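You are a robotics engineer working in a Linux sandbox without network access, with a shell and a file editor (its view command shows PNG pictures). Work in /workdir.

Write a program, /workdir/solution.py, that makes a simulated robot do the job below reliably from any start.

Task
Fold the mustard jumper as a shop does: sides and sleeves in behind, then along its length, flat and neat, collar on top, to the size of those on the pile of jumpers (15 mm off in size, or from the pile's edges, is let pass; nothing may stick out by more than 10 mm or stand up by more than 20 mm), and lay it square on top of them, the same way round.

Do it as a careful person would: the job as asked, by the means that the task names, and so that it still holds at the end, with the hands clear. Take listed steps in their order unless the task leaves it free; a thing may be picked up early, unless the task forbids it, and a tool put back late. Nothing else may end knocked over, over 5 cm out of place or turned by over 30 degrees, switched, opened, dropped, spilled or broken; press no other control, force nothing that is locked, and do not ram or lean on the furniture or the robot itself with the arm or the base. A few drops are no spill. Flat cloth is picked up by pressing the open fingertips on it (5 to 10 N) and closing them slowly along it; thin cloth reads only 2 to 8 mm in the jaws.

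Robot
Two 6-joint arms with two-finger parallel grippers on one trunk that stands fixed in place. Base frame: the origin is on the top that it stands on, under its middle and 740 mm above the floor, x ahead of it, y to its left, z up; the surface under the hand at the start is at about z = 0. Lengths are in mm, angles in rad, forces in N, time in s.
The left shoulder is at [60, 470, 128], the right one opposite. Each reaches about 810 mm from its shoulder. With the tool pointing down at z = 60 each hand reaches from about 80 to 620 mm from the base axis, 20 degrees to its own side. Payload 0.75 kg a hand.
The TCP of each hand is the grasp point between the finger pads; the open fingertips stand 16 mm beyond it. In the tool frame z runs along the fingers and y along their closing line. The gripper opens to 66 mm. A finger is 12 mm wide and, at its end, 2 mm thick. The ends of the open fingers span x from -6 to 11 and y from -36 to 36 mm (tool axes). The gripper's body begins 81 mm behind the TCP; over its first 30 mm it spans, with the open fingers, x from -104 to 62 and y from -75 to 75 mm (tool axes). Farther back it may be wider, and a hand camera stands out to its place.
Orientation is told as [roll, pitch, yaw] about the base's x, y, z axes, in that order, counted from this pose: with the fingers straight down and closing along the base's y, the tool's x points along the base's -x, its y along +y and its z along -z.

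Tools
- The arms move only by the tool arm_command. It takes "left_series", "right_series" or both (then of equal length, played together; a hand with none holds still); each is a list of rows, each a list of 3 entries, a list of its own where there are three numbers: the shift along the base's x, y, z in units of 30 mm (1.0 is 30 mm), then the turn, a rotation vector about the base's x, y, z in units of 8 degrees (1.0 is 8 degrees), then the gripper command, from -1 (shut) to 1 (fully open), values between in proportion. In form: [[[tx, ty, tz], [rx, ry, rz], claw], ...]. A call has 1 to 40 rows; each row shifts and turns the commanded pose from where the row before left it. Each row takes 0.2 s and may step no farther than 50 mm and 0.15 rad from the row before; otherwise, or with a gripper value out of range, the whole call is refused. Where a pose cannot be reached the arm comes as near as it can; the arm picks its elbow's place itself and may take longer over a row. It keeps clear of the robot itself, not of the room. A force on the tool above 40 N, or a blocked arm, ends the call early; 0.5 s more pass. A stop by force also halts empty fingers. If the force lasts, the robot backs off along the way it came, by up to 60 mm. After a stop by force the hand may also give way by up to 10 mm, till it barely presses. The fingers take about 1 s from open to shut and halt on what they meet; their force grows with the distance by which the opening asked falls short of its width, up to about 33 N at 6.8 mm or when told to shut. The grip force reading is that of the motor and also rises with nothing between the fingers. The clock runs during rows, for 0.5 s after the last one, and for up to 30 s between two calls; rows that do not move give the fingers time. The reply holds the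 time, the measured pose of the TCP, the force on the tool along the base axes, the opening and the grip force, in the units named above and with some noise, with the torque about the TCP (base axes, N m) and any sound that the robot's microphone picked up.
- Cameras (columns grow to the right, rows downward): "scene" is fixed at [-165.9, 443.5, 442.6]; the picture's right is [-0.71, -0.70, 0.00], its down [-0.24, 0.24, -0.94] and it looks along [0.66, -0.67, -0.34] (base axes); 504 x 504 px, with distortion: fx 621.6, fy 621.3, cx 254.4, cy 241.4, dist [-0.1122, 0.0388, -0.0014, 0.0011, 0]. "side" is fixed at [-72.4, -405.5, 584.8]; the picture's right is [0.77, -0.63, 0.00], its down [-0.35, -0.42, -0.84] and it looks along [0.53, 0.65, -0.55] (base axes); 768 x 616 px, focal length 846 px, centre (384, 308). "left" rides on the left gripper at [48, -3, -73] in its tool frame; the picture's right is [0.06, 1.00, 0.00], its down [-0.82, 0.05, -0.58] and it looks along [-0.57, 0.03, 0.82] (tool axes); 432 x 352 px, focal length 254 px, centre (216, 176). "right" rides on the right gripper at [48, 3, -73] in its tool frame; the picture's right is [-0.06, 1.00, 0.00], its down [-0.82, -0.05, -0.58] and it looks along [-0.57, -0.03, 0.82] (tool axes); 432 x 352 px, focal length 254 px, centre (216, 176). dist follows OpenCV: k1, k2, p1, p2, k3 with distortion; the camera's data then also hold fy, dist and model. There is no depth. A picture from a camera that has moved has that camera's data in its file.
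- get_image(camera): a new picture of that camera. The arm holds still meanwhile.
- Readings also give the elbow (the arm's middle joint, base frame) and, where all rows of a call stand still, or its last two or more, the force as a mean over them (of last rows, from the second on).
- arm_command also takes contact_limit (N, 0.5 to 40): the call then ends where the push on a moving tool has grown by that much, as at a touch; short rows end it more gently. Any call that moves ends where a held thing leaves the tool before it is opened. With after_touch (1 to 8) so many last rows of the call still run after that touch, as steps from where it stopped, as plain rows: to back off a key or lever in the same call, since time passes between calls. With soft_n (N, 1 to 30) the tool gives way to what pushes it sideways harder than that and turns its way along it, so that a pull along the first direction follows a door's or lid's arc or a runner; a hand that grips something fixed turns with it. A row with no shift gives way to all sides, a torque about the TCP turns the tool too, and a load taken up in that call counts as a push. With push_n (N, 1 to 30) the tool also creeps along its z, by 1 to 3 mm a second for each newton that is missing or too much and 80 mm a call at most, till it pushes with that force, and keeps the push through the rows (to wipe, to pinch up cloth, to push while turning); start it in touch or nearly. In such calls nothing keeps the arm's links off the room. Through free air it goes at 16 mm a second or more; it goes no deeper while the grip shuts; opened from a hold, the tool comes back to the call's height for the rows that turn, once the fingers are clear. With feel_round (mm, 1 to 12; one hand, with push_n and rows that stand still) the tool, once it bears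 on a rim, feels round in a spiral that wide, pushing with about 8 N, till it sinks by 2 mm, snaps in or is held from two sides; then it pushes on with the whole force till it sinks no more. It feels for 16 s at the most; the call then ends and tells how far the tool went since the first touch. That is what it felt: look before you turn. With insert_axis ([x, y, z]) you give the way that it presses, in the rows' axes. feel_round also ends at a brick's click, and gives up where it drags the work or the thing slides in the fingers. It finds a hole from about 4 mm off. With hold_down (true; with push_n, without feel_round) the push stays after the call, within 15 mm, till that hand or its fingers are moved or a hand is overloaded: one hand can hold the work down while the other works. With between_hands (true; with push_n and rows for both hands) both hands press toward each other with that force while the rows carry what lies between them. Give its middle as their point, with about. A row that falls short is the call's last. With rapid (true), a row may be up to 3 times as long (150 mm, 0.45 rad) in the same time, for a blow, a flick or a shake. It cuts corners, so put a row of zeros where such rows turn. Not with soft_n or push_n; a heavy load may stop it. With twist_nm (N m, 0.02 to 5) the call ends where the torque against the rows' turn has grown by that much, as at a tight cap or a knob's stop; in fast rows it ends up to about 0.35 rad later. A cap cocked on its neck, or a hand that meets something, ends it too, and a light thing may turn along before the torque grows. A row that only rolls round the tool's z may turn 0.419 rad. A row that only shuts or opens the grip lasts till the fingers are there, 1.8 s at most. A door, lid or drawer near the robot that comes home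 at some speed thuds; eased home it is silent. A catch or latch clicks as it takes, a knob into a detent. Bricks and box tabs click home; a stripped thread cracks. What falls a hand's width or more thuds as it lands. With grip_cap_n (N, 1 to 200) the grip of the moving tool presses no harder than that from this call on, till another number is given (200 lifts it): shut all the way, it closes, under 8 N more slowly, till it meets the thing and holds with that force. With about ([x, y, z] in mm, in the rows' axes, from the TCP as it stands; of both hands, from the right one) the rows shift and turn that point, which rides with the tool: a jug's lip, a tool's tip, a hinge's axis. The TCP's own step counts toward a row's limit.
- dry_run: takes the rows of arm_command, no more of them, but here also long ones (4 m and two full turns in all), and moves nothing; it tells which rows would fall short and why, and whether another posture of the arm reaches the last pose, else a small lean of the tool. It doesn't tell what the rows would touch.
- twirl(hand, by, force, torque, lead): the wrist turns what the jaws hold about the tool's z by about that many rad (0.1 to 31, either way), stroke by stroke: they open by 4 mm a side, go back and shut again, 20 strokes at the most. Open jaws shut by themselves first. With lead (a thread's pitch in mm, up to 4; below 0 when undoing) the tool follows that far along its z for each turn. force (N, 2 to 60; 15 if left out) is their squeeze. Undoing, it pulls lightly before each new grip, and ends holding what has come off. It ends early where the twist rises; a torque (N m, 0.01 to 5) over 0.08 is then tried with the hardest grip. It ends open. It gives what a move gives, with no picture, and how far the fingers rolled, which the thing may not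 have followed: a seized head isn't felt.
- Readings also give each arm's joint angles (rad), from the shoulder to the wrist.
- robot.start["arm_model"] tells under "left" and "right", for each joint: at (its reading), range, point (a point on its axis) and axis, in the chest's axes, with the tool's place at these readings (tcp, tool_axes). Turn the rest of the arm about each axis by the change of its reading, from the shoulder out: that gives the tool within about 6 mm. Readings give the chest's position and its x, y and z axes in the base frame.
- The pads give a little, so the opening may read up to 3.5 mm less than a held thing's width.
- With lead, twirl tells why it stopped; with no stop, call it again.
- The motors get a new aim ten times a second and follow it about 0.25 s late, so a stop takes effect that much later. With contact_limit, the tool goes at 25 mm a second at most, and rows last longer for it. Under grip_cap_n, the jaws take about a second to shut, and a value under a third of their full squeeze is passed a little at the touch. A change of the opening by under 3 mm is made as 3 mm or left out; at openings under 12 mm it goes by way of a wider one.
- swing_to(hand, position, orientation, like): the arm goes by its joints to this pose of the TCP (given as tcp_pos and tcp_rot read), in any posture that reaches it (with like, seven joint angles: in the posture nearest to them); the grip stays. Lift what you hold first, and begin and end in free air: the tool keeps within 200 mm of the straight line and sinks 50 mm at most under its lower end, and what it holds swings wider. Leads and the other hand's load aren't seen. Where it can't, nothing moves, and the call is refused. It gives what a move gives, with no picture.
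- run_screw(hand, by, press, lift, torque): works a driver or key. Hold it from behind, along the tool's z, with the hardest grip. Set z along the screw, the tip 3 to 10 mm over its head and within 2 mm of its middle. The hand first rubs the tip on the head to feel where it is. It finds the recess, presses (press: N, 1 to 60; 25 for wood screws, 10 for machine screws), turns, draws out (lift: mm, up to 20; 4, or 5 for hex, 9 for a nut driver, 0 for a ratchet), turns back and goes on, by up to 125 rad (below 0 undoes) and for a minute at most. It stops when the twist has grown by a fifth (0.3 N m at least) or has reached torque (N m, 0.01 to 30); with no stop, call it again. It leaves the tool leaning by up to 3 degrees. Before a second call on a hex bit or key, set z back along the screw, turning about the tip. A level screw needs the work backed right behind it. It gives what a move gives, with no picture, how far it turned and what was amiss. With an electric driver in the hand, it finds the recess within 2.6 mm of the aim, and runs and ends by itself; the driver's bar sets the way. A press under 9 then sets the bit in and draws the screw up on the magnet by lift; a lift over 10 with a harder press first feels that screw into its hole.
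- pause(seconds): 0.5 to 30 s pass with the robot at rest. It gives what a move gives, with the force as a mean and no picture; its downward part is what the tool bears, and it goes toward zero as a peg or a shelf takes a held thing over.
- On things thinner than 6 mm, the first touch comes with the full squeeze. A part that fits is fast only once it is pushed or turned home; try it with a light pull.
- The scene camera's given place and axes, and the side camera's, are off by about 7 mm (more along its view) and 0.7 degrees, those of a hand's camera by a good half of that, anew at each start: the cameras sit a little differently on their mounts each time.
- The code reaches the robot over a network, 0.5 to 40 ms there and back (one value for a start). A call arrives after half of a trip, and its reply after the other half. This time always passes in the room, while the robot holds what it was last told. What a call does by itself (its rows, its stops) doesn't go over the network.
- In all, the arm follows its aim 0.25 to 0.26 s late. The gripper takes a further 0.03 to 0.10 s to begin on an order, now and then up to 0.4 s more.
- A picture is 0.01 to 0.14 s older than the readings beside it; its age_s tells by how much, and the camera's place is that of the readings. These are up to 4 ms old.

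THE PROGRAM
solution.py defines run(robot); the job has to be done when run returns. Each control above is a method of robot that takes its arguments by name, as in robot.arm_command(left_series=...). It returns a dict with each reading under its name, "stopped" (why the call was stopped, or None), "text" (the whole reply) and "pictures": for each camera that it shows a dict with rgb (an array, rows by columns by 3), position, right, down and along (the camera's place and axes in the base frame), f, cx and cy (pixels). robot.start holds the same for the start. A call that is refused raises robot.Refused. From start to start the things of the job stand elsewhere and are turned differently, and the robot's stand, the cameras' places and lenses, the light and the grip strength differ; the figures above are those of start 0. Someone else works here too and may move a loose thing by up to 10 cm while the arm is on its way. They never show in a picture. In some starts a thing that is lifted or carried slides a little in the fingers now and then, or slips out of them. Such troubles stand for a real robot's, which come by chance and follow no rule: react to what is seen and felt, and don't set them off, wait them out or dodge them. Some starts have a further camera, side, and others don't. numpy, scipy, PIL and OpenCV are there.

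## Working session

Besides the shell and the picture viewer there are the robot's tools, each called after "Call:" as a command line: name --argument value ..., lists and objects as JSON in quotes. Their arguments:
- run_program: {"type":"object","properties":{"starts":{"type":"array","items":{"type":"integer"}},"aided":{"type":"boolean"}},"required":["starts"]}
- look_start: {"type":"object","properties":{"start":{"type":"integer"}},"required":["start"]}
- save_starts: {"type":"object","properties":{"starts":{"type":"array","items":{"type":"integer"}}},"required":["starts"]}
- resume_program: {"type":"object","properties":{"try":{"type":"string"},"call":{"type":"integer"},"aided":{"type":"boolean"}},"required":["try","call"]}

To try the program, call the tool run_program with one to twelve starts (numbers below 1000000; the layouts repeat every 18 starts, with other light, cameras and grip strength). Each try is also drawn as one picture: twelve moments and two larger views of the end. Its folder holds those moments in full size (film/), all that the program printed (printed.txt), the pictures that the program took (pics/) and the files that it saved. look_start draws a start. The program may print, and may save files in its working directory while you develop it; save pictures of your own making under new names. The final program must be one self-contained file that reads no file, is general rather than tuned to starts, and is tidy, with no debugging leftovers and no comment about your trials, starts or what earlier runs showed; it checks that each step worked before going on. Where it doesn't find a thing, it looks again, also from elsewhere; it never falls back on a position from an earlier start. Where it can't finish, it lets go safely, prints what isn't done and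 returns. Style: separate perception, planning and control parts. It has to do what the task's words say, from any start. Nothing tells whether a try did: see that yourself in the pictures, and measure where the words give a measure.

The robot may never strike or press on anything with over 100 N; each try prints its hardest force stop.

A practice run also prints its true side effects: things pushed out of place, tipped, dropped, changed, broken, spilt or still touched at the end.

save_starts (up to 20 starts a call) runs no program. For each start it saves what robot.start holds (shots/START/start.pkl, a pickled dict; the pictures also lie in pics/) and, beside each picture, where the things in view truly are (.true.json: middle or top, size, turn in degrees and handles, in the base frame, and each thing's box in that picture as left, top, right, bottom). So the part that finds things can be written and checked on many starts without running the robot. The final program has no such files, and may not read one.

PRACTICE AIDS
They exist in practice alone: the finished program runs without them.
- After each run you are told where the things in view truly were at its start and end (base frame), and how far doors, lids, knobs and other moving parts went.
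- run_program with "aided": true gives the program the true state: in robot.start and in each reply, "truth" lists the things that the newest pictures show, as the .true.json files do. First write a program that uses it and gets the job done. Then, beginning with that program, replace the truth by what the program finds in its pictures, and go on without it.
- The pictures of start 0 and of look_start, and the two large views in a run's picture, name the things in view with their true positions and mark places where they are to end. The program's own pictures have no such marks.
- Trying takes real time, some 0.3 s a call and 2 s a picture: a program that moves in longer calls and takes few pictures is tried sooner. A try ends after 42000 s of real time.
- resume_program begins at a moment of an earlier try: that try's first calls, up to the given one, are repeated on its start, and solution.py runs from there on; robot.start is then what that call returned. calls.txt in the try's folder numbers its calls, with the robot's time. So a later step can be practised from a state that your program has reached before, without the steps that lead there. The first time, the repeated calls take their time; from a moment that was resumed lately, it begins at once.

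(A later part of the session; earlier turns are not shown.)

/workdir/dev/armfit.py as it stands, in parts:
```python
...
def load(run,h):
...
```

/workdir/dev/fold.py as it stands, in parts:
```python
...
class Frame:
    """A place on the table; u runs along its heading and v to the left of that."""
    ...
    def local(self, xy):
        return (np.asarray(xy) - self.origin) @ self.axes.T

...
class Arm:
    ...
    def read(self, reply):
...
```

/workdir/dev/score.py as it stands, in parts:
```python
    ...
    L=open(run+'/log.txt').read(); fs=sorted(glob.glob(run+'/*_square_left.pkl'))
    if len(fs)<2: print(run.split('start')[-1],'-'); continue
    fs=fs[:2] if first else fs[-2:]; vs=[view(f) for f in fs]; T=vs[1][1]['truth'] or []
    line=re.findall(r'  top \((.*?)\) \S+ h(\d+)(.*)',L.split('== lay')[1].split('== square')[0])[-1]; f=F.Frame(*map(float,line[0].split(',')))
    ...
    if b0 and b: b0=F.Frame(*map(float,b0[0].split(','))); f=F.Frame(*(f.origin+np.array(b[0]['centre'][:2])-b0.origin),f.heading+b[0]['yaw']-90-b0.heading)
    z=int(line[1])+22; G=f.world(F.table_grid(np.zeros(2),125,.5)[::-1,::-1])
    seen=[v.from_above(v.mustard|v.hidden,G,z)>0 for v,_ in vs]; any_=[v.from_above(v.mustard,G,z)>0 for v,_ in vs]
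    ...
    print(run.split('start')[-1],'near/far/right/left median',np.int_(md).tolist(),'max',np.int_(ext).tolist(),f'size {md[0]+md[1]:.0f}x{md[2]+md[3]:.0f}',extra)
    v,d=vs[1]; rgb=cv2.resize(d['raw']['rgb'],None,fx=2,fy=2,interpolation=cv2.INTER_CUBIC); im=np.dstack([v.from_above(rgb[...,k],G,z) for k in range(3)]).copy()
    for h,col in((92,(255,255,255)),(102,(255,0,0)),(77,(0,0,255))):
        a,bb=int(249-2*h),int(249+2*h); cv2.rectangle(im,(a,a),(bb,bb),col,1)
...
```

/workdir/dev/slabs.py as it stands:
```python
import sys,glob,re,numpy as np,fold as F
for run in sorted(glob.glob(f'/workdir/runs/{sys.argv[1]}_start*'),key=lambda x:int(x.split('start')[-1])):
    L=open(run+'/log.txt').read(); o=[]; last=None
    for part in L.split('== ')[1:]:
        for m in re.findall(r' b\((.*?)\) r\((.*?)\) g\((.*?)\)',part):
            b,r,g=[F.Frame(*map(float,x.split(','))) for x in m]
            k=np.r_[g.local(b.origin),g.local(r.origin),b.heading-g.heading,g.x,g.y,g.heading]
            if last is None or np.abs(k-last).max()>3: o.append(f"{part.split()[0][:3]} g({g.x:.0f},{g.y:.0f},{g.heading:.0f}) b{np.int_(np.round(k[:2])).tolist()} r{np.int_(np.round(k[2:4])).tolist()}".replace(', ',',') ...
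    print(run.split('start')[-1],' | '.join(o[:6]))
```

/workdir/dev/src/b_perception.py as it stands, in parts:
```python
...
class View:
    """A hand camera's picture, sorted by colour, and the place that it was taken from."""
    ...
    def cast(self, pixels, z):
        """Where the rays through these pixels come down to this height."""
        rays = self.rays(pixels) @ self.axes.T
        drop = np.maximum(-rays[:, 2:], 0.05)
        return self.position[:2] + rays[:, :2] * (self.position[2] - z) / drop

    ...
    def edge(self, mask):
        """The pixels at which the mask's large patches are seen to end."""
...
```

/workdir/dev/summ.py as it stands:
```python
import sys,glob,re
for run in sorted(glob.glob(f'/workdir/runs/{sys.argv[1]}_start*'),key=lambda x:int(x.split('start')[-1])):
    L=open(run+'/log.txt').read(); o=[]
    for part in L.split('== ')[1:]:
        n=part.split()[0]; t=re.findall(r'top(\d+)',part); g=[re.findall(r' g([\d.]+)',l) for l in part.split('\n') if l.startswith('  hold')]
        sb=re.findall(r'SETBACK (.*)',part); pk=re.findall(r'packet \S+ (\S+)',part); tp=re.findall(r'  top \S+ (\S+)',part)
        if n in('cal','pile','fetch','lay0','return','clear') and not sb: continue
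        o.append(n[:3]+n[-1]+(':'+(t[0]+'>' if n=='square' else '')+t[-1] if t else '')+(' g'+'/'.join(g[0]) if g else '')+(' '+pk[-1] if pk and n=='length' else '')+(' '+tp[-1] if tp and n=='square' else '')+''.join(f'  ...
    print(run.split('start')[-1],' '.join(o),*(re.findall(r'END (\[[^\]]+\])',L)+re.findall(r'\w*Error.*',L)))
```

Call:
run_program --starts '[91,93,95,96,97,98,100,101,103,105,106,107]' --aided true

```text
start 91: the program ran to its end; ended at 396 s after 334 calls; force stops 0; side effects: none; picture: runs/026_start91/film.png
truly, at the start (base frame, mm): mustard jumper middle [367.0, 0.0, 2.0], its own corners (two of the hem, then the upper outer ends) [[468.0, 353.0, 6.0], [468.0, -353.0, 6.0], [225.0, -164.0, 1.0], [225.0, 164.0, 1.0]], the middle of its top edge [184.0, 0.0, 2.0], 100% lying open
truly, at the end (base frame, mm): mustard jumper middle [422.0, 547.0, 92.0], its own corners (two of the hem, then the upper outer ends) [[458.0, 603.0, 86.0], [474.0, 534.0, 86.0], [357.0, 554.0, 86.0], [363.0, 489.0, 86.0]], the middle of its top edge [313.0, 527.0, 79.0], 23% lying open; folded blue jumper middle [394.0, 544.0, 64.0], turned 108.0 degrees; folded red jumper middle [392.0, 532.0, 38.0], turned 109.0 degrees; folded green jumper middle [398.0, 530.0, 13.0], turned 105.0 degrees

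start 93: the program ran to its end; ended at 407 s after 349 calls; force stops 0; side effects: none; picture: runs/026_start93/film.png
truly, at the start (base frame, mm): mustard jumper middle [367.0, 0.0, 2.0], its own corners (two of the hem, then the upper outer ends) [[468.0, 353.0, 6.0], [468.0, -353.0, 6.0], [225.0, -164.0, 1.0], [225.0, 164.0, 1.0]], the middle of its top edge [184.0, 0.0, 2.0], 100% lying open; folded blue jumper middle [468.0, 532.0, 64.0], turned 91.0 degrees; folded red jumper middle [464.0, 530.0, 38.0], turned 92.0 degrees
truly, at the end (base frame, mm): mustard jumper middle [500.0, 528.0, 91.0], its own corners (two of the hem, then the upper outer ends) [[543.0, 569.0, 81.0], [528.0, 491.0, 88.0], [431.0, 564.0, 85.0], [437.0, 494.0, 83.0]], the middle of its top edge [390.0, 533.0, 82.0], 24% lying open; folded blue jumper middle [466.0, 526.0, 64.0], turned 90.0 degrees; folded red jumper middle [462.0, 525.0, 38.0], turned 91.0 degrees; folded green jumper middle [465.0, 523.0, 13.0], turned 88.0 degrees

start 95: the program ran to its end; ended at 423 s after 362 calls; force stops 0; side effects: none; picture: runs/026_start95/film.png
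truly, at the start (base frame, mm): mustard jumper middle [417.0, -144.0, 2.0], its own corners (two of the hem, then the upper outer ends) [[506.0, 213.0, 6.0], [530.0, -493.0, 6.0], [281.0, -313.0, 1.0], [270.0, 15.0, 1.0]], the middle of its top edge [234.0, -150.0, 2.0], 100% lying open; folded blue jumper middle [425.0, 427.0, 64.0], turned 100.0 degrees; folded red jumper middle [422.0, 413.0, 38.0], turned 101.0 degrees; folded green jumper middle [429.0, 411.0, 13.0], turned 98.0 degrees
truly, at the end (base frame, mm): mustard jumper middle [441.0, 433.0, 92.0], its own corners (two of the hem, then the upper outer ends) [[486.0, 490.0, 90.0], [487.0, 400.0, 91.0], [388.0, 474.0, 84.0], [387.0, 404.0, 82.0]], the middle of its top edge [327.0, 417.0, 78.0], 24% lying open; folded blue jumper middle [411.0, 426.0, 64.0], turned 98.0 degrees; folded red jumper middle [408.0, 415.0, 38.0], turned 99.0 degrees; folded green jumper middle [414.0, 417.0, 13.0], turned 96.0 degrees

start 96: the program ran to its end; ended at 407 s after 361 calls; force stops 0; side effects: none; picture: runs/026_start96/film.png
truly, at the start (base frame, mm): mustard jumper middle [367.0, -50.0, 2.0], its own corners (two of the hem, then the upper outer ends) [[468.0, 303.0, 6.0], [468.0, -403.0, 6.0], [225.0, -214.0, 1.0], [225.0, 114.0, 1.0]], the middle of its top edge [184.0, -50.0, 2.0], 100% lying open
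truly, at the end (base frame, mm): mustard jumper middle [365.0, 484.0, 91.0], its own corners (two of the hem, then the upper outer ends) [[402.0, 533.0, 89.0], [402.0, 465.0, 90.0], [268.0, 504.0, 85.0], [329.0, 417.0, 82.0]], the middle of its top edge [258.0, 450.0, 78.0], 25% lying open; folded blue jumper middle [337.0, 473.0, 64.0], turned 110.0 degrees; folded red jumper middle [335.0, 461.0, 38.0], turned 111.0 degrees; folded green jumper middle [341.0, 459.0, 13.0], turned 108.0 degrees

start 97: the program ran to its end; ended at 387 s after 328 calls; force stops 0; side effects: none; picture: runs/026_start97/film.png
truly, at the start (base frame, mm): mustard jumper middle [406.0, -65.0, 2.0], its own corners (two of the hem, then the upper outer ends) [[511.0, 287.0, 6.0], [503.0, -419.0, 6.0], [263.0, -228.0, 1.0], [266.0, 101.0, 1.0]], the middle of its top edge [223.0, -63.0, 2.0], 100% lying open
truly, at the end (base frame, mm): mustard jumper middle [471.0, 578.0, 91.0], its own corners (two of the hem, then the upper outer ends) [[511.0, 638.0, 85.0], [492.0, 556.0, 83.0], [400.0, 580.0, 91.0], [411.0, 535.0, 82.0]], the middle of its top edge [358.0, 576.0, 79.0], 24% lying open; folded blue jumper middle [438.0, 568.0, 64.0], turned 105.0 degrees; folded red jumper middle [435.0, 555.0, 38.0], turned 105.0 degrees; folded green jumper middle [441.0, 553.0, 13.0], turned 103.0 degrees

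start 98: the program ran to its end; ended at 410 s after 334 calls; force stops 0; side effects: none; picture: runs/026_start98/film.png
truly, at the start (base frame, mm): mustard jumper middle [305.0, -62.0, 2.0], its own corners (two of the hem, then the upper outer ends) [[368.0, 300.0, 6.0], [443.0, -403.0, 6.0], [182.0, -241.0, 1.0], [147.0, 86.0, 1.0]], the middle of its top edge [123.0, -82.0, 2.0], 100% lying open; folded blue jumper middle [333.0, 529.0, 64.0], turned 81.0 degrees; folded red jumper middle [325.0, 530.0, 38.0], turned 82.0 degrees; folded green jumper middle [331.0, 524.0, 13.0], turned 79.0 degrees
truly, at the end (base frame, mm): mustard jumper middle [359.0, 518.0, 92.0], its own corners (two of the hem, then the upper outer ends) [[421.0, 547.0, 88.0], [399.0, 475.0, 84.0], [294.0, 546.0, 85.0], [279.0, 487.0, 84.0]], the middle of its top edge [249.0, 553.0, 78.0], 23% lying open; folded blue jumper middle [330.0, 525.0, 64.0], turned 84.0 degrees; folded red jumper middle [322.0, 525.0, 38.0], turned 85.0 degrees; folded green jumper middle [329.0, 522.0, 13.0], turned 82.0 degrees

start 100: the program ran to its end; ended at 410 s after 353 calls; force stops 0; side effects: none; picture: runs/026_start100/film.png
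truly, at the start (base frame, mm): mustard jumper middle [377.0, -44.0, 2.0], its own corners (two of the hem, then the upper outer ends) [[494.0, 304.0, 6.0], [462.0, -402.0, 6.0], [228.0, -202.0, 1.0], [243.0, 126.0, 1.0]], the middle of its top edge [194.0, -36.0, 2.0], 100% lying open; folded blue jumper middle [329.0, 533.0, 64.0], turned 74.0 degrees
truly, at the end (base frame, mm): mustard jumper middle [357.0, 528.0, 91.0], its own corners (two of the hem, then the upper outer ends) [[412.0, 560.0, 84.0], [385.0, 491.0, 91.0], [299.0, 573.0, 83.0], [285.0, 499.0, 82.0]], the middle of its top edge [249.0, 556.0, 80.0], 24% lying open; folded blue jumper middle [331.0, 532.0, 64.0], turned 84.0 degrees; folded red jumper middle [323.0, 533.0, 38.0], turned 85.0 degrees; folded green jumper middle [330.0, 531.0, 13.0], turned 81.0 degrees

start 101: the program ran to its end; ended at 427 s after 373 calls; force stops 0; side effects: none; picture: runs/026_start101/film.png
truly, at the start (base frame, mm): mustard jumper middle [402.0, -8.0, 2.0], its own corners (two of the hem, then the upper outer ends) [[506.0, 344.0, 6.0], [500.0, -362.0, 6.0], [259.0, -171.0, 1.0], [262.0, 157.0, 1.0]], the middle of its top edge [219.0, -6.0, 2.0], 100% lying open; folded blue jumper middle [428.0, 588.0, 64.0], turned 109.0 degrees; folded red jumper middle [425.0, 575.0, 38.0], turned 110.0 degrees; folded green jumper middle [433.0, 571.0, 13.0], turned 107.0 degrees
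truly, at the end (base frame, mm): mustard jumper middle [462.0, 590.0, 91.0], its own corners (two of the hem, then the upper outer ends) [[504.0, 657.0, 85.0], [508.0, 577.0, 86.0], [371.0, 595.0, 88.0], [434.0, 551.0, 93.0]], the middle of its top edge [356.0, 553.0, 78.0], 23% lying open; folded blue jumper middle [433.0, 585.0, 64.0], turned 107.0 degrees; folded red jumper middle [430.0, 572.0, 38.0], turned 108.0 degrees; folded green jumper middle [435.0, 572.0, 13.0], turned 103.0 degrees

start 103: the program ran to its end; ended at 409 s after 346 calls; force stops 0; side effects: none; picture: runs/026_start103/film.png
truly, at the start (base frame, mm): mustard jumper middle [340.0, -64.0, 2.0], its own corners (two of the hem, then the upper outer ends) [[383.0, 301.0, 6.0], [496.0, -396.0, 6.0], [226.0, -249.0, 1.0], [174.0, 76.0, 1.0]], the middle of its top edge [159.0, -93.0, 2.0], 100% lying open
truly, at the end (base frame, mm): mustard jumper middle [399.0, 533.0, 91.0], its own corners (two of the hem, then the upper outer ends) [[448.0, 576.0, 88.0], [453.0, 498.0, 82.0], [353.0, 568.0, 85.0], [336.0, 492.0, 82.0]], the middle of its top edge [288.0, 515.0, 78.0], 23% lying open; folded blue jumper middle [365.0, 530.0, 64.0], turned 105.0 degrees; folded red jumper middle [363.0, 535.0, 38.0], turned 108.0 degrees; folded green jumper middle [370.0, 534.0, 13.0], turned 105.0 degrees

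start 105: the program ran to its end; ended at 397 s after 337 calls; force stops 0; side effects: none; picture: runs/026_start105/film.png
truly, at the start (base frame, mm): mustard jumper middle [320.0, -56.0, 2.0], its own corners (two of the hem, then the upper outer ends) [[413.0, 299.0, 6.0], [429.0, -407.0, 6.0], [182.0, -223.0, 1.0], [175.0, 105.0, 1.0]], the middle of its top edge [137.0, -60.0, 2.0], 100% lying open; folded blue jumper middle [373.0, 548.0, 64.0], turned 60.0 degrees; folded red jumper middle [372.0, 552.0, 38.0], turned 61.0 degrees; folded green jumper middle [374.0, 544.0, 13.0], turned 59.0 degrees
truly, at the end (base frame, mm): mustard jumper middle [397.0, 537.0, 91.0], its own corners (two of the hem, then the upper outer ends) [[470.0, 555.0, 95.0], [420.0, 482.0, 85.0], [344.0, 582.0, 82.0], [301.0, 527.0, 88.0]], the middle of its top edge [299.0, 590.0, 78.0], 23% lying open; folded blue jumper middle [377.0, 546.0, 64.0], turned 66.0 degrees; folded red jumper middle [376.0, 549.0, 38.0], turned 67.0 degrees; folded green jumper middle [382.0, 545.0, 13.0], turned 64.0 degrees

start 106: the program ran to its end; ended at 397 s after 331 calls; force stops 0; side effects: none; picture: runs/026_start106/film.png
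truly, at the start (base frame, mm): mustard jumper middle [441.0, 10.0, 2.0], its own corners (two of the hem, then the upper outer ends) [[536.0, 365.0, 6.0], [548.0, -341.0, 6.0], [302.0, -157.0, 1.0], [297.0, 172.0, 1.0]], the middle of its top edge [258.0, 7.0, 2.0], 100% lying open
truly, at the end (base frame, mm): mustard jumper middle [485.0, 589.0, 92.0], its own corners (two of the hem, then the upper outer ends) [[545.0, 597.0, 99.0], [505.0, 516.0, 90.0], [431.0, 642.0, 84.0], [409.0, 591.0, 84.0]], the middle of its top edge [388.0, 647.0, 79.0], 23% lying open; folded blue jumper middle [454.0, 599.0, 64.0], turned 67.0 degrees; folded red jumper middle [452.0, 602.0, 38.0], turned 68.0 degrees; folded green jumper middle [458.0, 597.0, 13.0], turned 65.0 degrees

start 107: the program ran to its end; ended at 408 s after 352 calls; force stops 0; side effects: none; picture: runs/026_start107/film.png
truly, at the start (base frame, mm): mustard jumper middle [392.0, -6.0, 2.0], its own corners (two of the hem, then the upper outer ends) [[503.0, 344.0, 6.0], [483.0, -362.0, 6.0], [246.0, -166.0, 1.0], [255.0, 162.0, 1.0]], the middle of its top edge [209.0, -1.0, 2.0], 100% lying open; folded blue jumper middle [443.0, 603.0, 64.0], turned 110.0 degrees; folded red jumper middle [440.0, 591.0, 38.0], turned 111.0 degrees; folded green jumper middle [447.0, 587.0, 13.0], turned 109.0 degrees
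truly, at the end (base frame, mm): mustard jumper middle [474.0, 616.0, 92.0], its own corners (two of the hem, then the upper outer ends) [[513.0, 667.0, 91.0], [502.0, 599.0, 89.0], [401.0, 619.0, 82.0], [427.0, 571.0, 82.0]], the middle of its top edge [369.0, 588.0, 78.0], 22% lying open; folded blue jumper middle [436.0, 603.0, 64.0], turned 110.0 degrees; folded red jumper middle [433.0, 591.0, 38.0], turned 111.0 degrees; folded green jumper middle [439.0, 590.0, 13.0], turned 108.0 degrees
```

```bash
cd /workdir/dev; sed -i 's/if len(fs)<2: print/if len(fs)<1: print/; s/T=vs\[1\]\[1\]/T=vs[-1][1]/; s/v,d=vs\[1\]/v,d=vs[-1]/; s/z=int(line\[1\])+22/z=int(line[1])+26/; s/for h,col in((92,(255,255,255)),(102,(255,0,0)),(77,(0,0,255)))/for h,col in((85,(255,255,255)),(100,(255,0,0)),(77,(0,0,255)))/' score.py; python3 score.py 026; python3 summ.py 026; python3 slabs.py 026; grep -h '  far ' ../runs/026*/log.txt | awk '{printf "%.1f ", $2-$4} NR%2==0{printf "| "}'
```

```text
91 near/far/right/left median [82, 96, 93, 85] max [92, 98, 95, 87] size 178x178 top36 neck[-82, 8] z79
93 near/far/right/left median [77, 98, 89, 95] max [86, 101, 98, 97] size 176x184 top36 neck[-76, 6] z82
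95 near/far/right/left median [82, 94, 88, 97] max [92, 99, 96, 102] size 176x186 top41 neck[-84, 1] z78
96 near/far/right/left median [79, 96, 95, 101] max [93, 98, 97, 103] size 176x196 top39 neck[-81, 7] z78
97 near/far/right/left median [76, 102, 88, 92] max [89, 107, 90, 94] size 178x180 top39 neck[-74, 27] z79
98 near/far/right/left median [82, 98, 90, 90] max [95, 100, 96, 92] size 181x180 top37 neck[-83, 20] z78
100 near/far/right/left median [83, 93, 95, 95] max [95, 96, 99, 97] size 177x190 top37 neck[-83, 14] z80
101 near/far/right/left median [82, 96, 90, 85] max [92, 98, 92, 87] size 178x176 top35 neck[-83, -7] z78
103 near/far/right/left median [78, 102, 90, 88] max [90, 105, 98, 93] size 180x178 top40 neck[-78, 6] z78
105 near/far/right/left median [87, 90, 90, 90] max [94, 94, 94, 92] size 178x180 top36 neck[-89, 8] z78
106 near/far/right/left median [78, 97, 79, 95] max [89, 103, 83, 98] size 176x174 top41 neck[-77, 20] z79
107 near/far/right/left median [67, 105, 88, 87] max [77, 108, 92, 95] size 172x176 top39 neck[-68, 10] z78
91 sleL:19 g2.4 sleR:24 g2.4 sid1:31 g5.6 sid2:32 g4.2 lenh:50 g2.4 175x170 turn:45 layy:45 g9.4 sque:113>113 176x177
93 sleL:22 g2.8 sleR:34 g2.3 sid1:32 g2.3 sid2:32 g3.0 lenh:52 g3.7 177x179 turn:52 layy:52 g10.3 sque:113>113 174x184 ['the jumper does not lie square on the pile']
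95 sleL:18 g2.7 [a hand fell short of its a] sleR:25 g2.4 sid1:36 g4.8 sid2:34 g4.2 lenh:52 g2.4 179x176 turn:49 layy:49 g8.7 sque:118>118 174x186
96 sleL:22 g2.8 sleR:32 g2.8 sid1:31 g2.5 sid2:44 g1.9 lenh:60 g3.7 177x170 turn:51 layy:51 g9.9 sque:116>116 174x194
97 sleL:25 g2.4 sleR:31 g2.4 sid1:31 g2.4 sid2:30 g2.2 lenh:56 g2.0 178x170 turn:53 layy:53 g11.0 sque:116>116 173x177 ['the jumper does not lie square on the pile']
98 sleL:20 g2.6 sleR:24 g2.6 sid1:30 g2.4 sid2:29 g2.4 lenh:48 g4.2 173x174 turn:44 layy:44 g11.0 sque:114>114 179x177
100 sleL:25 g2.6 sleR:28 g2.9 sid1:31 g0.0 sid2:30 g2.8 lenh:55 g4.2 176x173 turn:51 layy:51 g8.8 sque:114>114 173x188
101 sleL:27 g2.7 sleR:27 g2.7 sid1:31 g6.3 sid2:32 g3.1 lenh:51 g4.0 179x173 turn:48 layy:48 g10.3 sque:112>112 176x175
103 sleL:21 g2.4 sleR:25 g2.7 sid1:29 g6.0 sid2:30 g3.3 lenh:54 g3.6 178x176 turn:47 layy:47 g10.5 sque:117>117 177x179
105 sleL:22 g2.3 sleR:25 g2.3 sid1:31 g2.3 sid2:31 g2.0 lenh:49 g3.1 176x173 turn:43 layy:43 g9.8 sque:113>113 176x178
106 sleL:30 g2.6 sleR:33 g2.6 sid1:33 g2.9 sid2:32 g4.2 lenh:53 g2.6 179x174 turn:48 layy:48 g10.2 sque:118>118 178x172 ['the jumper does not lie square on the pile']
107 sleL:24 g2.2 sleR:34 g2.2 sid1:32 g2.2 sid2:32 g2.2 lenh:56 g3.0 184x170 turn:52 layy:52 g9.2 sque:116>116 171x176 ['the jumper does not lie square on the pile']
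91 cal g(397,527,16) b[0,18] r[-7,6] | fet g(360,165,-22) b[-3,3] r[-7,5] | ret g(398,530,15) b[0,15] r[-5,3]
93 cal g(469,526,-1) b[-1,6] r[-5,4] | fet g(356,168,-24) b[-3,3] r[-7,5] | ret g(465,523,-2) b[1,3] r[-3,2]
95 cal g(429,411,8) b[-2,16] r[-7,3] | fet g(361,163,-24) b[-4,2] r[-7,6] | ret g(414,417,6) b[-2,9] r[-6,-1]
96 cal g(340,462,20) b[2,16] r[-6,5] | fet g(337,156,-18) b[-1,4] r[-7,4] | ret g(341,459,18) b[1,15] r[-5,4]
97 cal g(453,546,15) b[1,18] r[-6,6] | fet g(352,160,-25) b[-4,3] r[-7,5] | ret g(441,553,13) b[0,15] r[-5,3]
98 cal g(331,524,-11) b[1,5] r[-7,5] | fet g(312,158,-13) b[0,4] r[-7,4] | ret g(329,522,-8) b[1,3] r[-7,2]
100 cal g(329,528,-17) b[-1,5] r[-7,5] | fet g(311,156,-13) b[0,4] r[-7,4] | ret g(330,531,-9) b[1,1] r[-7,1]
101 cal g(433,571,17) b[0,18] r[-6,6] | fet g(354,169,-23) b[-3,3] r[-6,5] | ret g(437,562,12) b[1,13] r[-4,1] | ret g(435,572,13) b[1,13] r[-5,1]
103 cal g(377,532,15) b[1,18] r[-6,6] | fet g(353,179,-20) b[-8,-14] r[-7,5] | ret g(370,534,15) b[-6,-3] r[-7,3]
105 cal g(374,544,-31) b[-3,3] r[-6,6] | fet g(307,146,-13) b[0,5] r[-7,5] | ret g(382,545,-26) b[-5,-1] r[-7,1]
106 cal g(458,596,-26) b[-4,4] r[-7,5] | fet g(322,157,-15) b[-1,4] r[-7,4] | ret g(458,597,-25) b[-4,0] r[-8,2]
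107 cal g(447,587,19) b[1,16] r[-5,6] | fet g(358,157,-26) b[-4,2] r[-8,4] | ret g(439,590,18) b[1,13] r[-5,3]
-0.3 -1.6 | -0.3 1.9 | -0.6 -2.1 | 0.5 -1.0 | -0.2 -0.9 | 1.4 1.6 | -0.8 -1.8 | 0.2 0.4 | -1.5 0.0 | -0.1 -0.4 | 1.3 0.9 | 0.8 -1.6 | 
```

View /tmp/s.png

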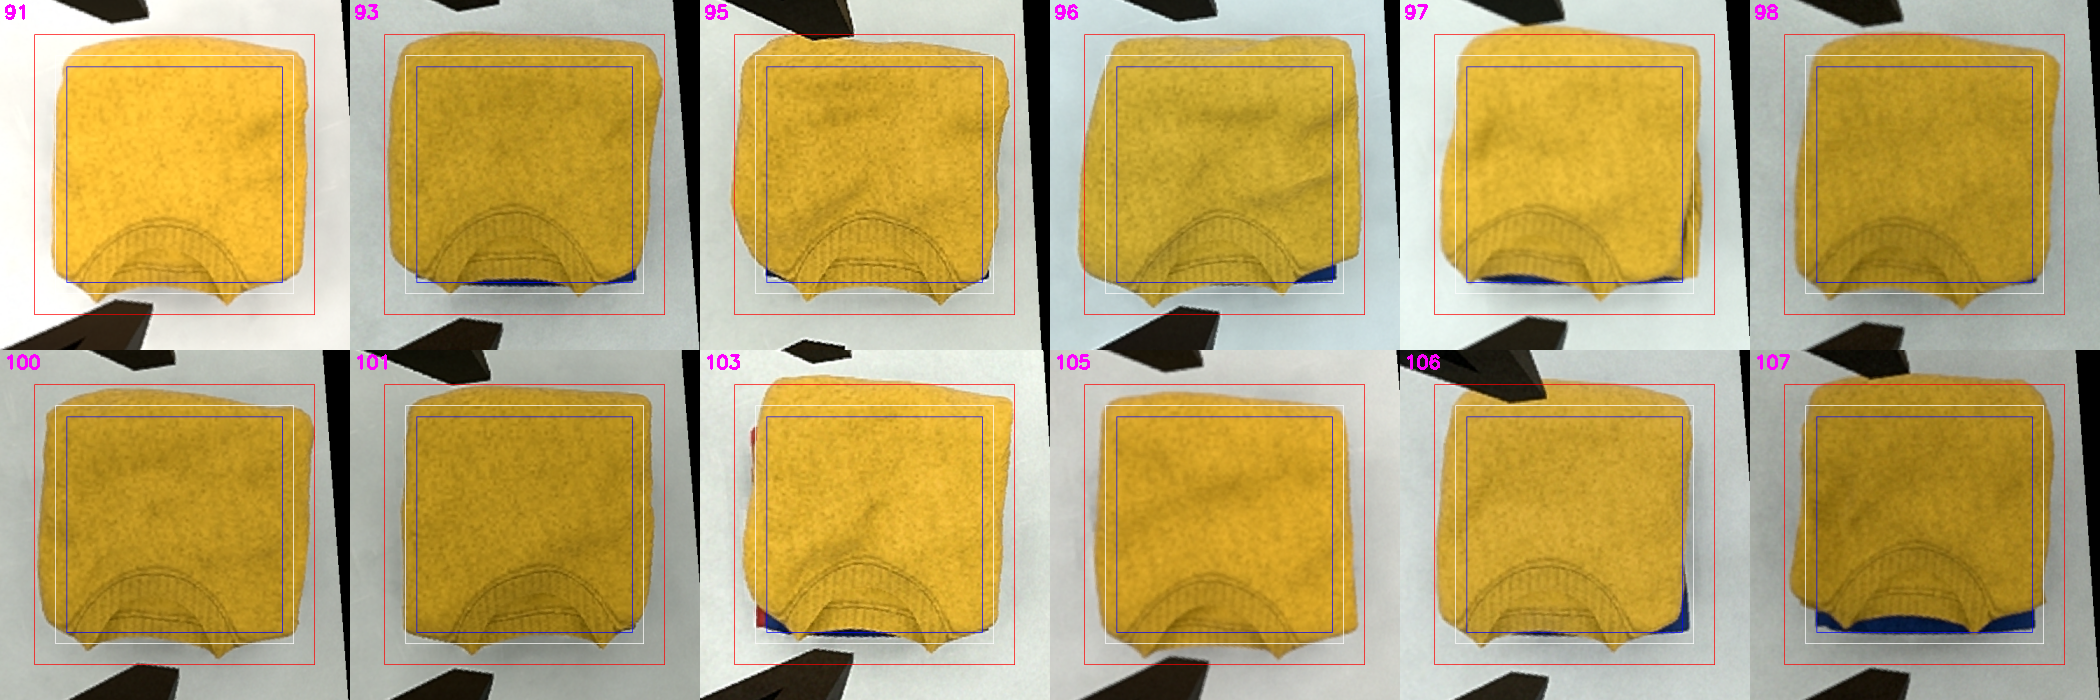

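```bash
cd /workdir/dev; python3 - <<'E'
import glob,re,numpy as np,fold as F
for run in sorted(glob.glob('/workdir/runs/026_start*'),key=lambda x:int(x.split('start')[-1])):
    L=open(run+'/log.txt').read()
    s2=L.split('== side2')[1].split('== length')[0]
    fr=re.findall(r'  frame \((.*?)\)\s+T:M neck\[(.*?)\]',s2)[-1]; f=F.Frame(*map(float,fr[0].split(','))); n=np.array(eval(fr[1]))[:2]
    ac=re.findall(r'across (.*) along',s2)[-1].replace(', ',',')
    lay=L.split('== lay')[1].split('== square')[0]
    pk=re.findall(r'  packet \((.*?)\).*T:M neck\[(.*?)\]',lay)[-1]; p=F.Frame(*map(float,pk[0].split(','))); n2=np.array(eval(pk[1]))[:2]
    first='L' if np.array(eval(re.findall(r'press \|\w (\[.*?\])',L.split('== side1')[1].split('== side2')[0])[-1]))[1]>0 else 'R'
    print(run.split('start')[-1],first,'neck in strip',np.int_(f.local(n)),ac,'| in packet',np.int_(p.local(n2)),round(p.heading),re.findall(r'across (.*) along',lay)[-1].replace(', ',','))
E
python3 sheet.py 026_start96,026_start97,026_start107,026_start95 'side2_map@-1,lay_map@-1,turn_end_side,lay_end_side,square_end_side' 5 1900
```

```text
91 L neck in strip [17 -4] [-86,89] [-86,89] [-85,85] [-83,83] [-81,75] [-71,81] | in packet [70  5] -3 [-86,84] [-81,86] [-80,68]
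93 L neck in strip [13 -2] [-88,88] [-89,87] [-86,87] [-86,87] [-85,85] [-81,82] | in packet [65 -3] -7 [-86,93] [-82,86] [-80,71]
95 L neck in strip [10  7] [-86,86] [-87,86] [-85,86] [-83,86] [-84,83] [-80,80] | in packet [ 63 -12] -10 [-88,91] [-91,91] [-82,78]
96 L neck in strip [12 -9] [-82,82] [-84,88] [-82,79] [-82,81] [-81,82] [-80,81] | in packet [62  0] -7 [-83,79] [-86,79] [-69,85]
97 L neck in strip [  8 -11] [-83,85] [-84,85] [-83,82] [-83,82] [-83,85] [-78,83] | in packet [60 15] -5 [-86,83] [-85,86] [-84,77]
98 L neck in strip [ 11 -14] [-86,88] [-85,87] [-84,84] [-85,84] [-84,83] [-79,83] | in packet [73 17] -7 [-86,82] [-89,88] [-83,84]
100 L neck in strip [ 6 -5] [-86,87] [-87,89] [-86,86] [-86,85] [-82,82] [-74,84] | in packet [65  0] -8 [-89,91] [-85,87] [-83,74]
101 L neck in strip [10  1] [-88,86] [-87,89] [-85,85] [-83,85] [-83,82] [-80,77] | in packet [63 -1] -7 [-87,89] [-84,85] [-79,79]
103 L neck in strip [4 0] [-86,87] [-87,87] [-86,86] [-86,86] [-83,83] [-77,81] | in packet [60  1] -10 [-86,92] [-91,91] [-87,69]
105 L neck in strip [  6 -11] [-85,87] [-86,87] [-85,85] [-85,86] [-83,79] [-76,82] | in packet [63 -7] -6 [-86,83] [-86,87] [-68,83]
106 L neck in strip [11 -6] [-85,87] [-85,87] [-83,85] [-84,83] [-82,81] [-77,82] | in packet [65  7] -9 [-85,83] [-87,86] [-82,77]
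107 L neck in strip [ 6 -6] [-84,85] [-83,84] [-82,82] [-82,83] [-82,81] [-77,82] | in packet [46 -3] -9 [-90,84] [-79,80] [-71,71]
```

View /tmp/s.png

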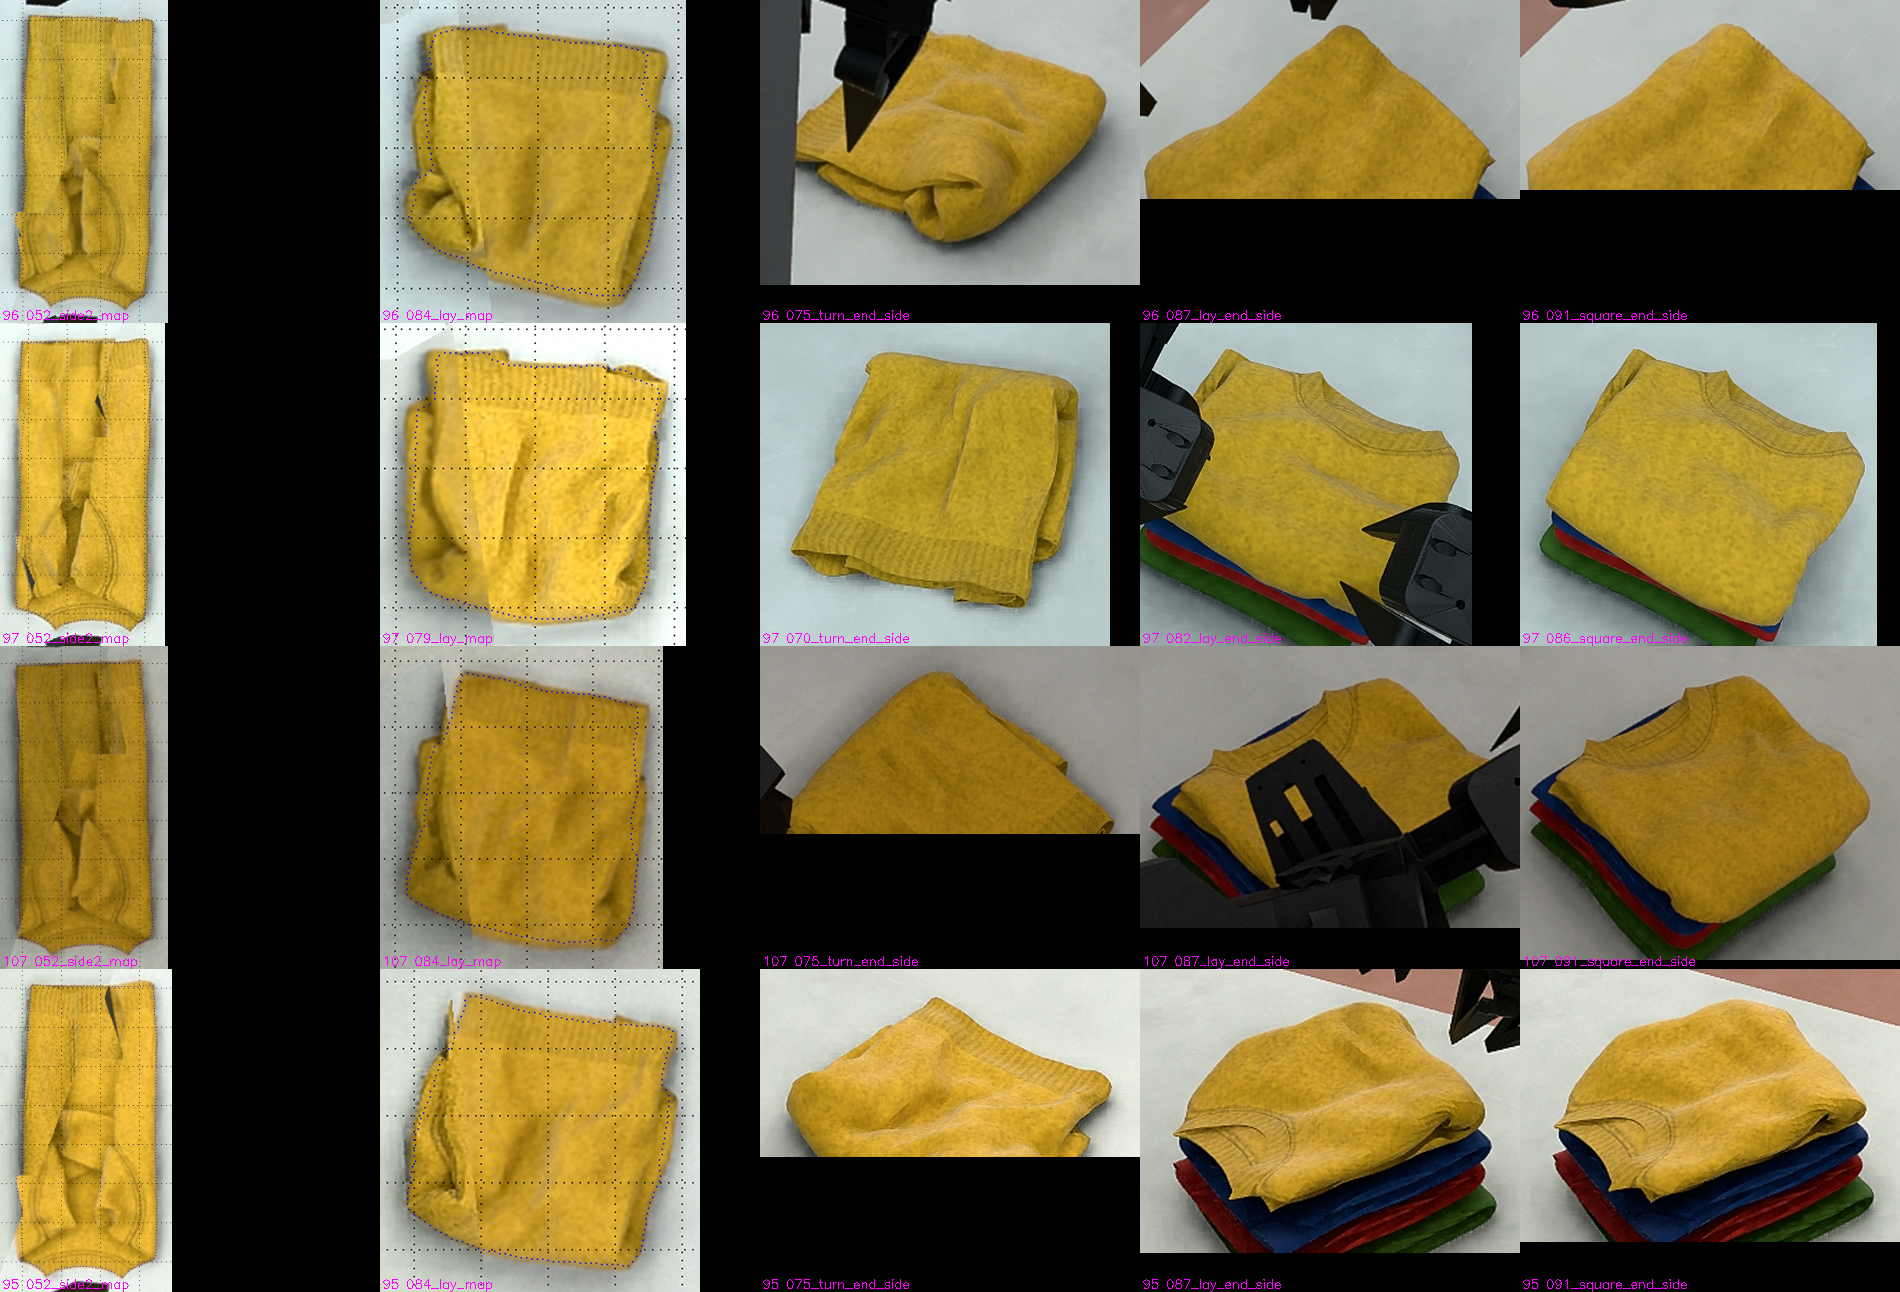

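```bash
cd /workdir/runs; for r in 026_start*; do echo $r $(sed -n '/== pile/,/== sleeveL/p' $r/log.txt | grep -E 'press|top' | tail -3 | sed 's/T:M neck.*top[0-9]*//;s/T://;s/ r(.*//' | tr '\n' ' ') '|' $(sed -n '/== fetch/,/== lay/p' $r/log.txt | grep -E 'press|slid' | awk '{print $5,$9}') '|' $(sed -n '/== return/,/== clear/p' $r/log.txt | grep -E 'press' | awk '{print $5,$9}'); done; sed -n '/== sleeveL/,/== sleeveR/p' 026_start9[156]/log.txt | grep -E 'press|SETB|level|hold'
```

```text
026_start100 top (326,534,-16.7) 171x166 h65 b(329,533,-16) press |l [326, 534, 69] e[1, 0, 11] F12 g66.0 top (325,534,-16.2) 170x165 h67 b(328,533,-16) | 67] F19 68] F15 | 3] F7
026_start101 top (428,580,17.5) 171x167 h69 b(428,588,19) press |l [428, 580, 72] e[0, 1, 9] F16 g65.9 top (428,580,17.9) 171x166 h70 b(427,588,19) | 69] F13 66] F11 | 0] F12 3] F11
026_start103 top (373,547,15.8) 171x166 h66 b(373,550,17) press |l [373, 548, 70] e[0, 1, 12] F9 g66.0 top (373,547,16.3) 171x165 h67 b(372,550,17) | 69] F13 69] F12 | 4] F16
026_start105 top (373,554,-30.6) 172x168 h58 b(373,548,-30) press |l [374, 554, 66] e[2, 0, 11] F10 g65.9 top (372,554,-30.2) 169x164 h64 b(373,548,-30) | 65] F20 68] F16 | 2] F6
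026_start106 top (452,601,-25.3) 173x168 h61 b(456,601,-24) press |l [452, 601, 68] e[1, 1, 13] F10 g65.9 top (452,601,-24.9) 170x165 h65 b(454,600,-24) | 66] F19 69] F18 | 5] F5
026_start107 top (425,608,20.6) 170x165 h70 b(443,603,20) press |l [427, 610, 74] e[2, 2, 8] F6 g65.9 top (425,608,21.0) 169x164 h71 b(443,603,20) | 70] F14 69] F11 | 2] F6
026_start91 top (387,541,16.5) 169x164 h68 b(392,544,18) press |l [386, 541, 69] e[0, 1, 11] F10 g66.1 top (387,541,16.9) 169x164 h67 b(392,544,18) | 67] F17 68] F15 | 2] F6
026_start93 top (466,522,0.0) 172x168 h67 b(468,532,1) press |l [466, 521, 71] e[0, -1, 13] F10 g66.0 top (467,522,-0.2) 171x166 h69 b(468,533,1) | 70] F16 69] F13 | 3] F8
026_start95 top (415,424,8.8) 171x167 h69 b(425,427,10) press |l [419, 422, 72] e[4, -1, 14] F6 g66.0 top (415,423,9.2) 171x166 h70 b(424,427,9) | 69] F15 68] F14 | 12] F2
026_start96 top (321,479,21.1) 164x159 h82 b(336,478,21) press |l [320, 479, 71] e[0, 0, 12] F11 g66.0 top (321,480,21.5) 171x166 h69 b(335,478,22) | 70] F20 70] F14 | 4] F5
026_start97 top (449,563,15.7) 171x166 h64 b(449,564,17) press |l [448, 562, 71] e[0, 0, 11] F8 g66.0 top (448,562,16.1) 169x164 h69 b(448,564,17) | 68] F19 69] F15 | 4] F5
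026_start98 top (325,523,-9.6) 172x168 h65 b(333,529,-9) press |l [326, 522, 70] e[1, 0, 12] F10 g65.8 top (326,523,-9.8) 171x166 h67 b(333,530,-9) | 69] F14 69] F9 | 4] F6
  press |l [436, 359, 2] e[-1, 0, 12] F12 g30.1
  hold |l [435, 356, 2] e[-1, -4, 12] F17 g2.4
  hold |l [353, -35, 5] e[-2, 5, -16] F2 g2.1
  level |l [355, -40, 11] e[0, 0, -16] F-1 g2.1
  press |l [473, 218, 0] e[0, -1, 13] F13 g30.0
  hold |l [471, 213, 1] e[-2, -6, 14] F16 g2.7
  hold |l [407, -186, 43] e[-3, 5, 21] F0 g2.4
  SETBACK a hand fell short of its aim
  SETBACK a hand fell short of its aim
  press |l [430, 314, 7] e[-2, -1, 12] F10 g30.1
  hold |l [429, 310, 7] e[-2, -5, 12] F14 g2.8
  hold |l [360, -68, 4] e[-4, 7, -18] F2 g2.5
  level |l [362, -77, 14] e[-2, -2, -25] F-0 g2.5
```

```bash
cd /workdir/dev; cat > skew.py <<'E'
import sys,glob,pickle,re,numpy as np,cv2,fold as F
o=[]
for run in sorted(sum((glob.glob(f'/workdir/runs/{r}_start*') for r in sys.argv[1].split(',')),[]),key=lambda x:int(x.split('start')[-1])):
    L=open(run+'/log.txt').read(); fs=sorted(glob.glob(run+'/*_square_left.pkl'))
    if not fs: continue
    d=pickle.load(open(fs[-1],'rb')); v=F.View(d['raw'],pickle.loads(d['arm'])); lay=L.split('== lay')[1].split('== square')[0]
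    line=re.findall(r'  top \((.*?)\) \S+ h(\d+)(.*)',lay)[-1]; f=F.Frame(*map(float,line[0].split(',')))
    P=f.local(v.cast(v.edge(v.mustard),92)); P=P[np.abs(P).max(1)<130]
    def e(k,s,at): m=(s*P[:,k]>45)&(np.abs(P[:,1-k]-at)<10); return np.median(P[m,k]) if m.any() else np.nan
    far=[e(0,1,a) for a in(55,0,-55)]; le=[e(1,1,a) for a in(60,0,-50)]; ri=[e(1,-1,a) for a in(60,0,-50)]
    g=[float(x) for x in re.findall(r' g([\d.]+)',re.findall(r'  level .*',lay)[-1])]
    lv=re.findall(r'level \|l \[(.*?)\].*\|r \[(.*?)\]',lay)[-1]; tips=[f.local(np.array(eval(x))[:2]) for x in lv]
    pk=re.findall(r'  packet \((.*?)\)',lay)[-1]; p=F.Frame(*map(float,pk.split(',')))
    pr=re.findall(r'hold \|(\w) \[(.*?)\]',lay)[:2]; pin=[p.local(np.array(eval(x[1]))[:2]) for x in pr]
    al=eval('['+re.findall(r'along (.*)',lay)[-1].replace('] [','],[')+']')
    print(run.split('start')[-1],'h',round(f.heading),'far LMR',np.round(far),'left',np.round(le),'right',np.round(ri),'tips',np.int_(tips).tolist(),'pin',np.int_(pin).tolist(),'fold',al[3][0],al[1][0],'g',g); o.append(np.r_[far,le,ri])
print(np.nanmean(o,0).round(1),np.nanstd(o,0).round(1))
E
python3 skew.py 026; python3 skew.py 025 | tail -1
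```

```text
91 h -21 far LMR [92. 98. 93.] left [82. 86. 87.] right [-94. -94. -91.] tips [[63, 50], [61, -55]] pin [[-67, 48], [-70, -50]] fold -85 -87 g [8.8, 7.7]
93 h -23 far LMR [102. 100.  98.] left [95. 98. 97.] right [-98. -89. -85.] tips [[64, 55], [61, -57]] pin [[-72, 56], [-72, -49]] fold -89 -89 g [9.7, 8.7]
95 h -23 far LMR [nan 94. 90.] left [ 97. 102.  94.] right [-95. -87. -84.] tips [[61, 56], [63, -56]] pin [[-74, 54], [-71, -51]] fold -90 -90 g [8.1, 7.2]
96 h -16 far LMR [97. 97. 99.] left [ 90. 102. 104.] right [-94. -97. -96.] tips [[65, 51], [64, -54]] pin [[-61, 48], [-75, -50]] fold -76 -91 g [9.3, 8.7]
97 h -24 far LMR [103. 105.  96.] left [84. 94. 95.] right [-90. -90. -89.] tips [[62, 50], [63, -56]] pin [[-69, 46], [-71, -51]] fold -87 -88 g [10.0, 8.0]
98 h -12 far LMR [ 97. 100.  92.] left [83. 91. 92.] right [-95. -91. -89.] tips [[65, 50], [60, -51]] pin [[-68, 50], [-69, -47]] fold -86 -89 g [10.3, 8.4]
100 h -12 far LMR [95. 94. 85.] left [93. 97. 96.] right [-98. -95. -89.] tips [[64, 56], [61, -56]] pin [[-71, 56], [-72, -53]] fold -89 -88 g [8.2, 6.8]
101 h -23 far LMR [95. 99. 96.] left [85. 88. 87.] right [-91. -93. -89.] tips [[64, 53], [63, -54]] pin [[-72, 53], [-74, -52]] fold -90 -91 g [9.2, 10.5]
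103 h -21 far LMR [105. 102.  96.] left [86. 92. 89.] right [-96. -90. -87.] tips [[64, 54], [59, -59]] pin [[-70, 56], [-72, -52]] fold -88 -88 g [9.0, 9.9]
105 h -12 far LMR [91. 91. 85.] left [87. 90. 89.] right [-87. -90. -93.] tips [[67, 51], [62, -55]] pin [[-73, 48], [-68, -51]] fold -88 -90 g [9.4, 6.6]
106 h -14 far LMR [ nan 101.  94.] left [91. 97. 97.] right [-82. -78. -76.] tips [[66, 51], [64, -55]] pin [[-59, 43], [-69, -49]] fold -87 -91 g [9.3, 9.9]
107 h -23 far LMR [105. 108. 104.] left [88. 91. 92.] right [-93. -90. -85.] tips [[64, 51], [62, -50]] pin [[-69, 45], [-72, -46]] fold -91 -94 g [8.5, 8.1]
[ 98.2  99.1  93.9  88.5  94.   93.2 -92.7 -90.3 -87.9] [4.8 4.5 5.2 4.7 5.1 4.9 4.6 4.6 4.9]
[ 91.3  91.5  88.   90.6  95.   93.1 -93.5 -88.6 -88.1] [6.3 7.2 6.7 4.1 5.6 5.5 3.1 4.8 7.5]
```

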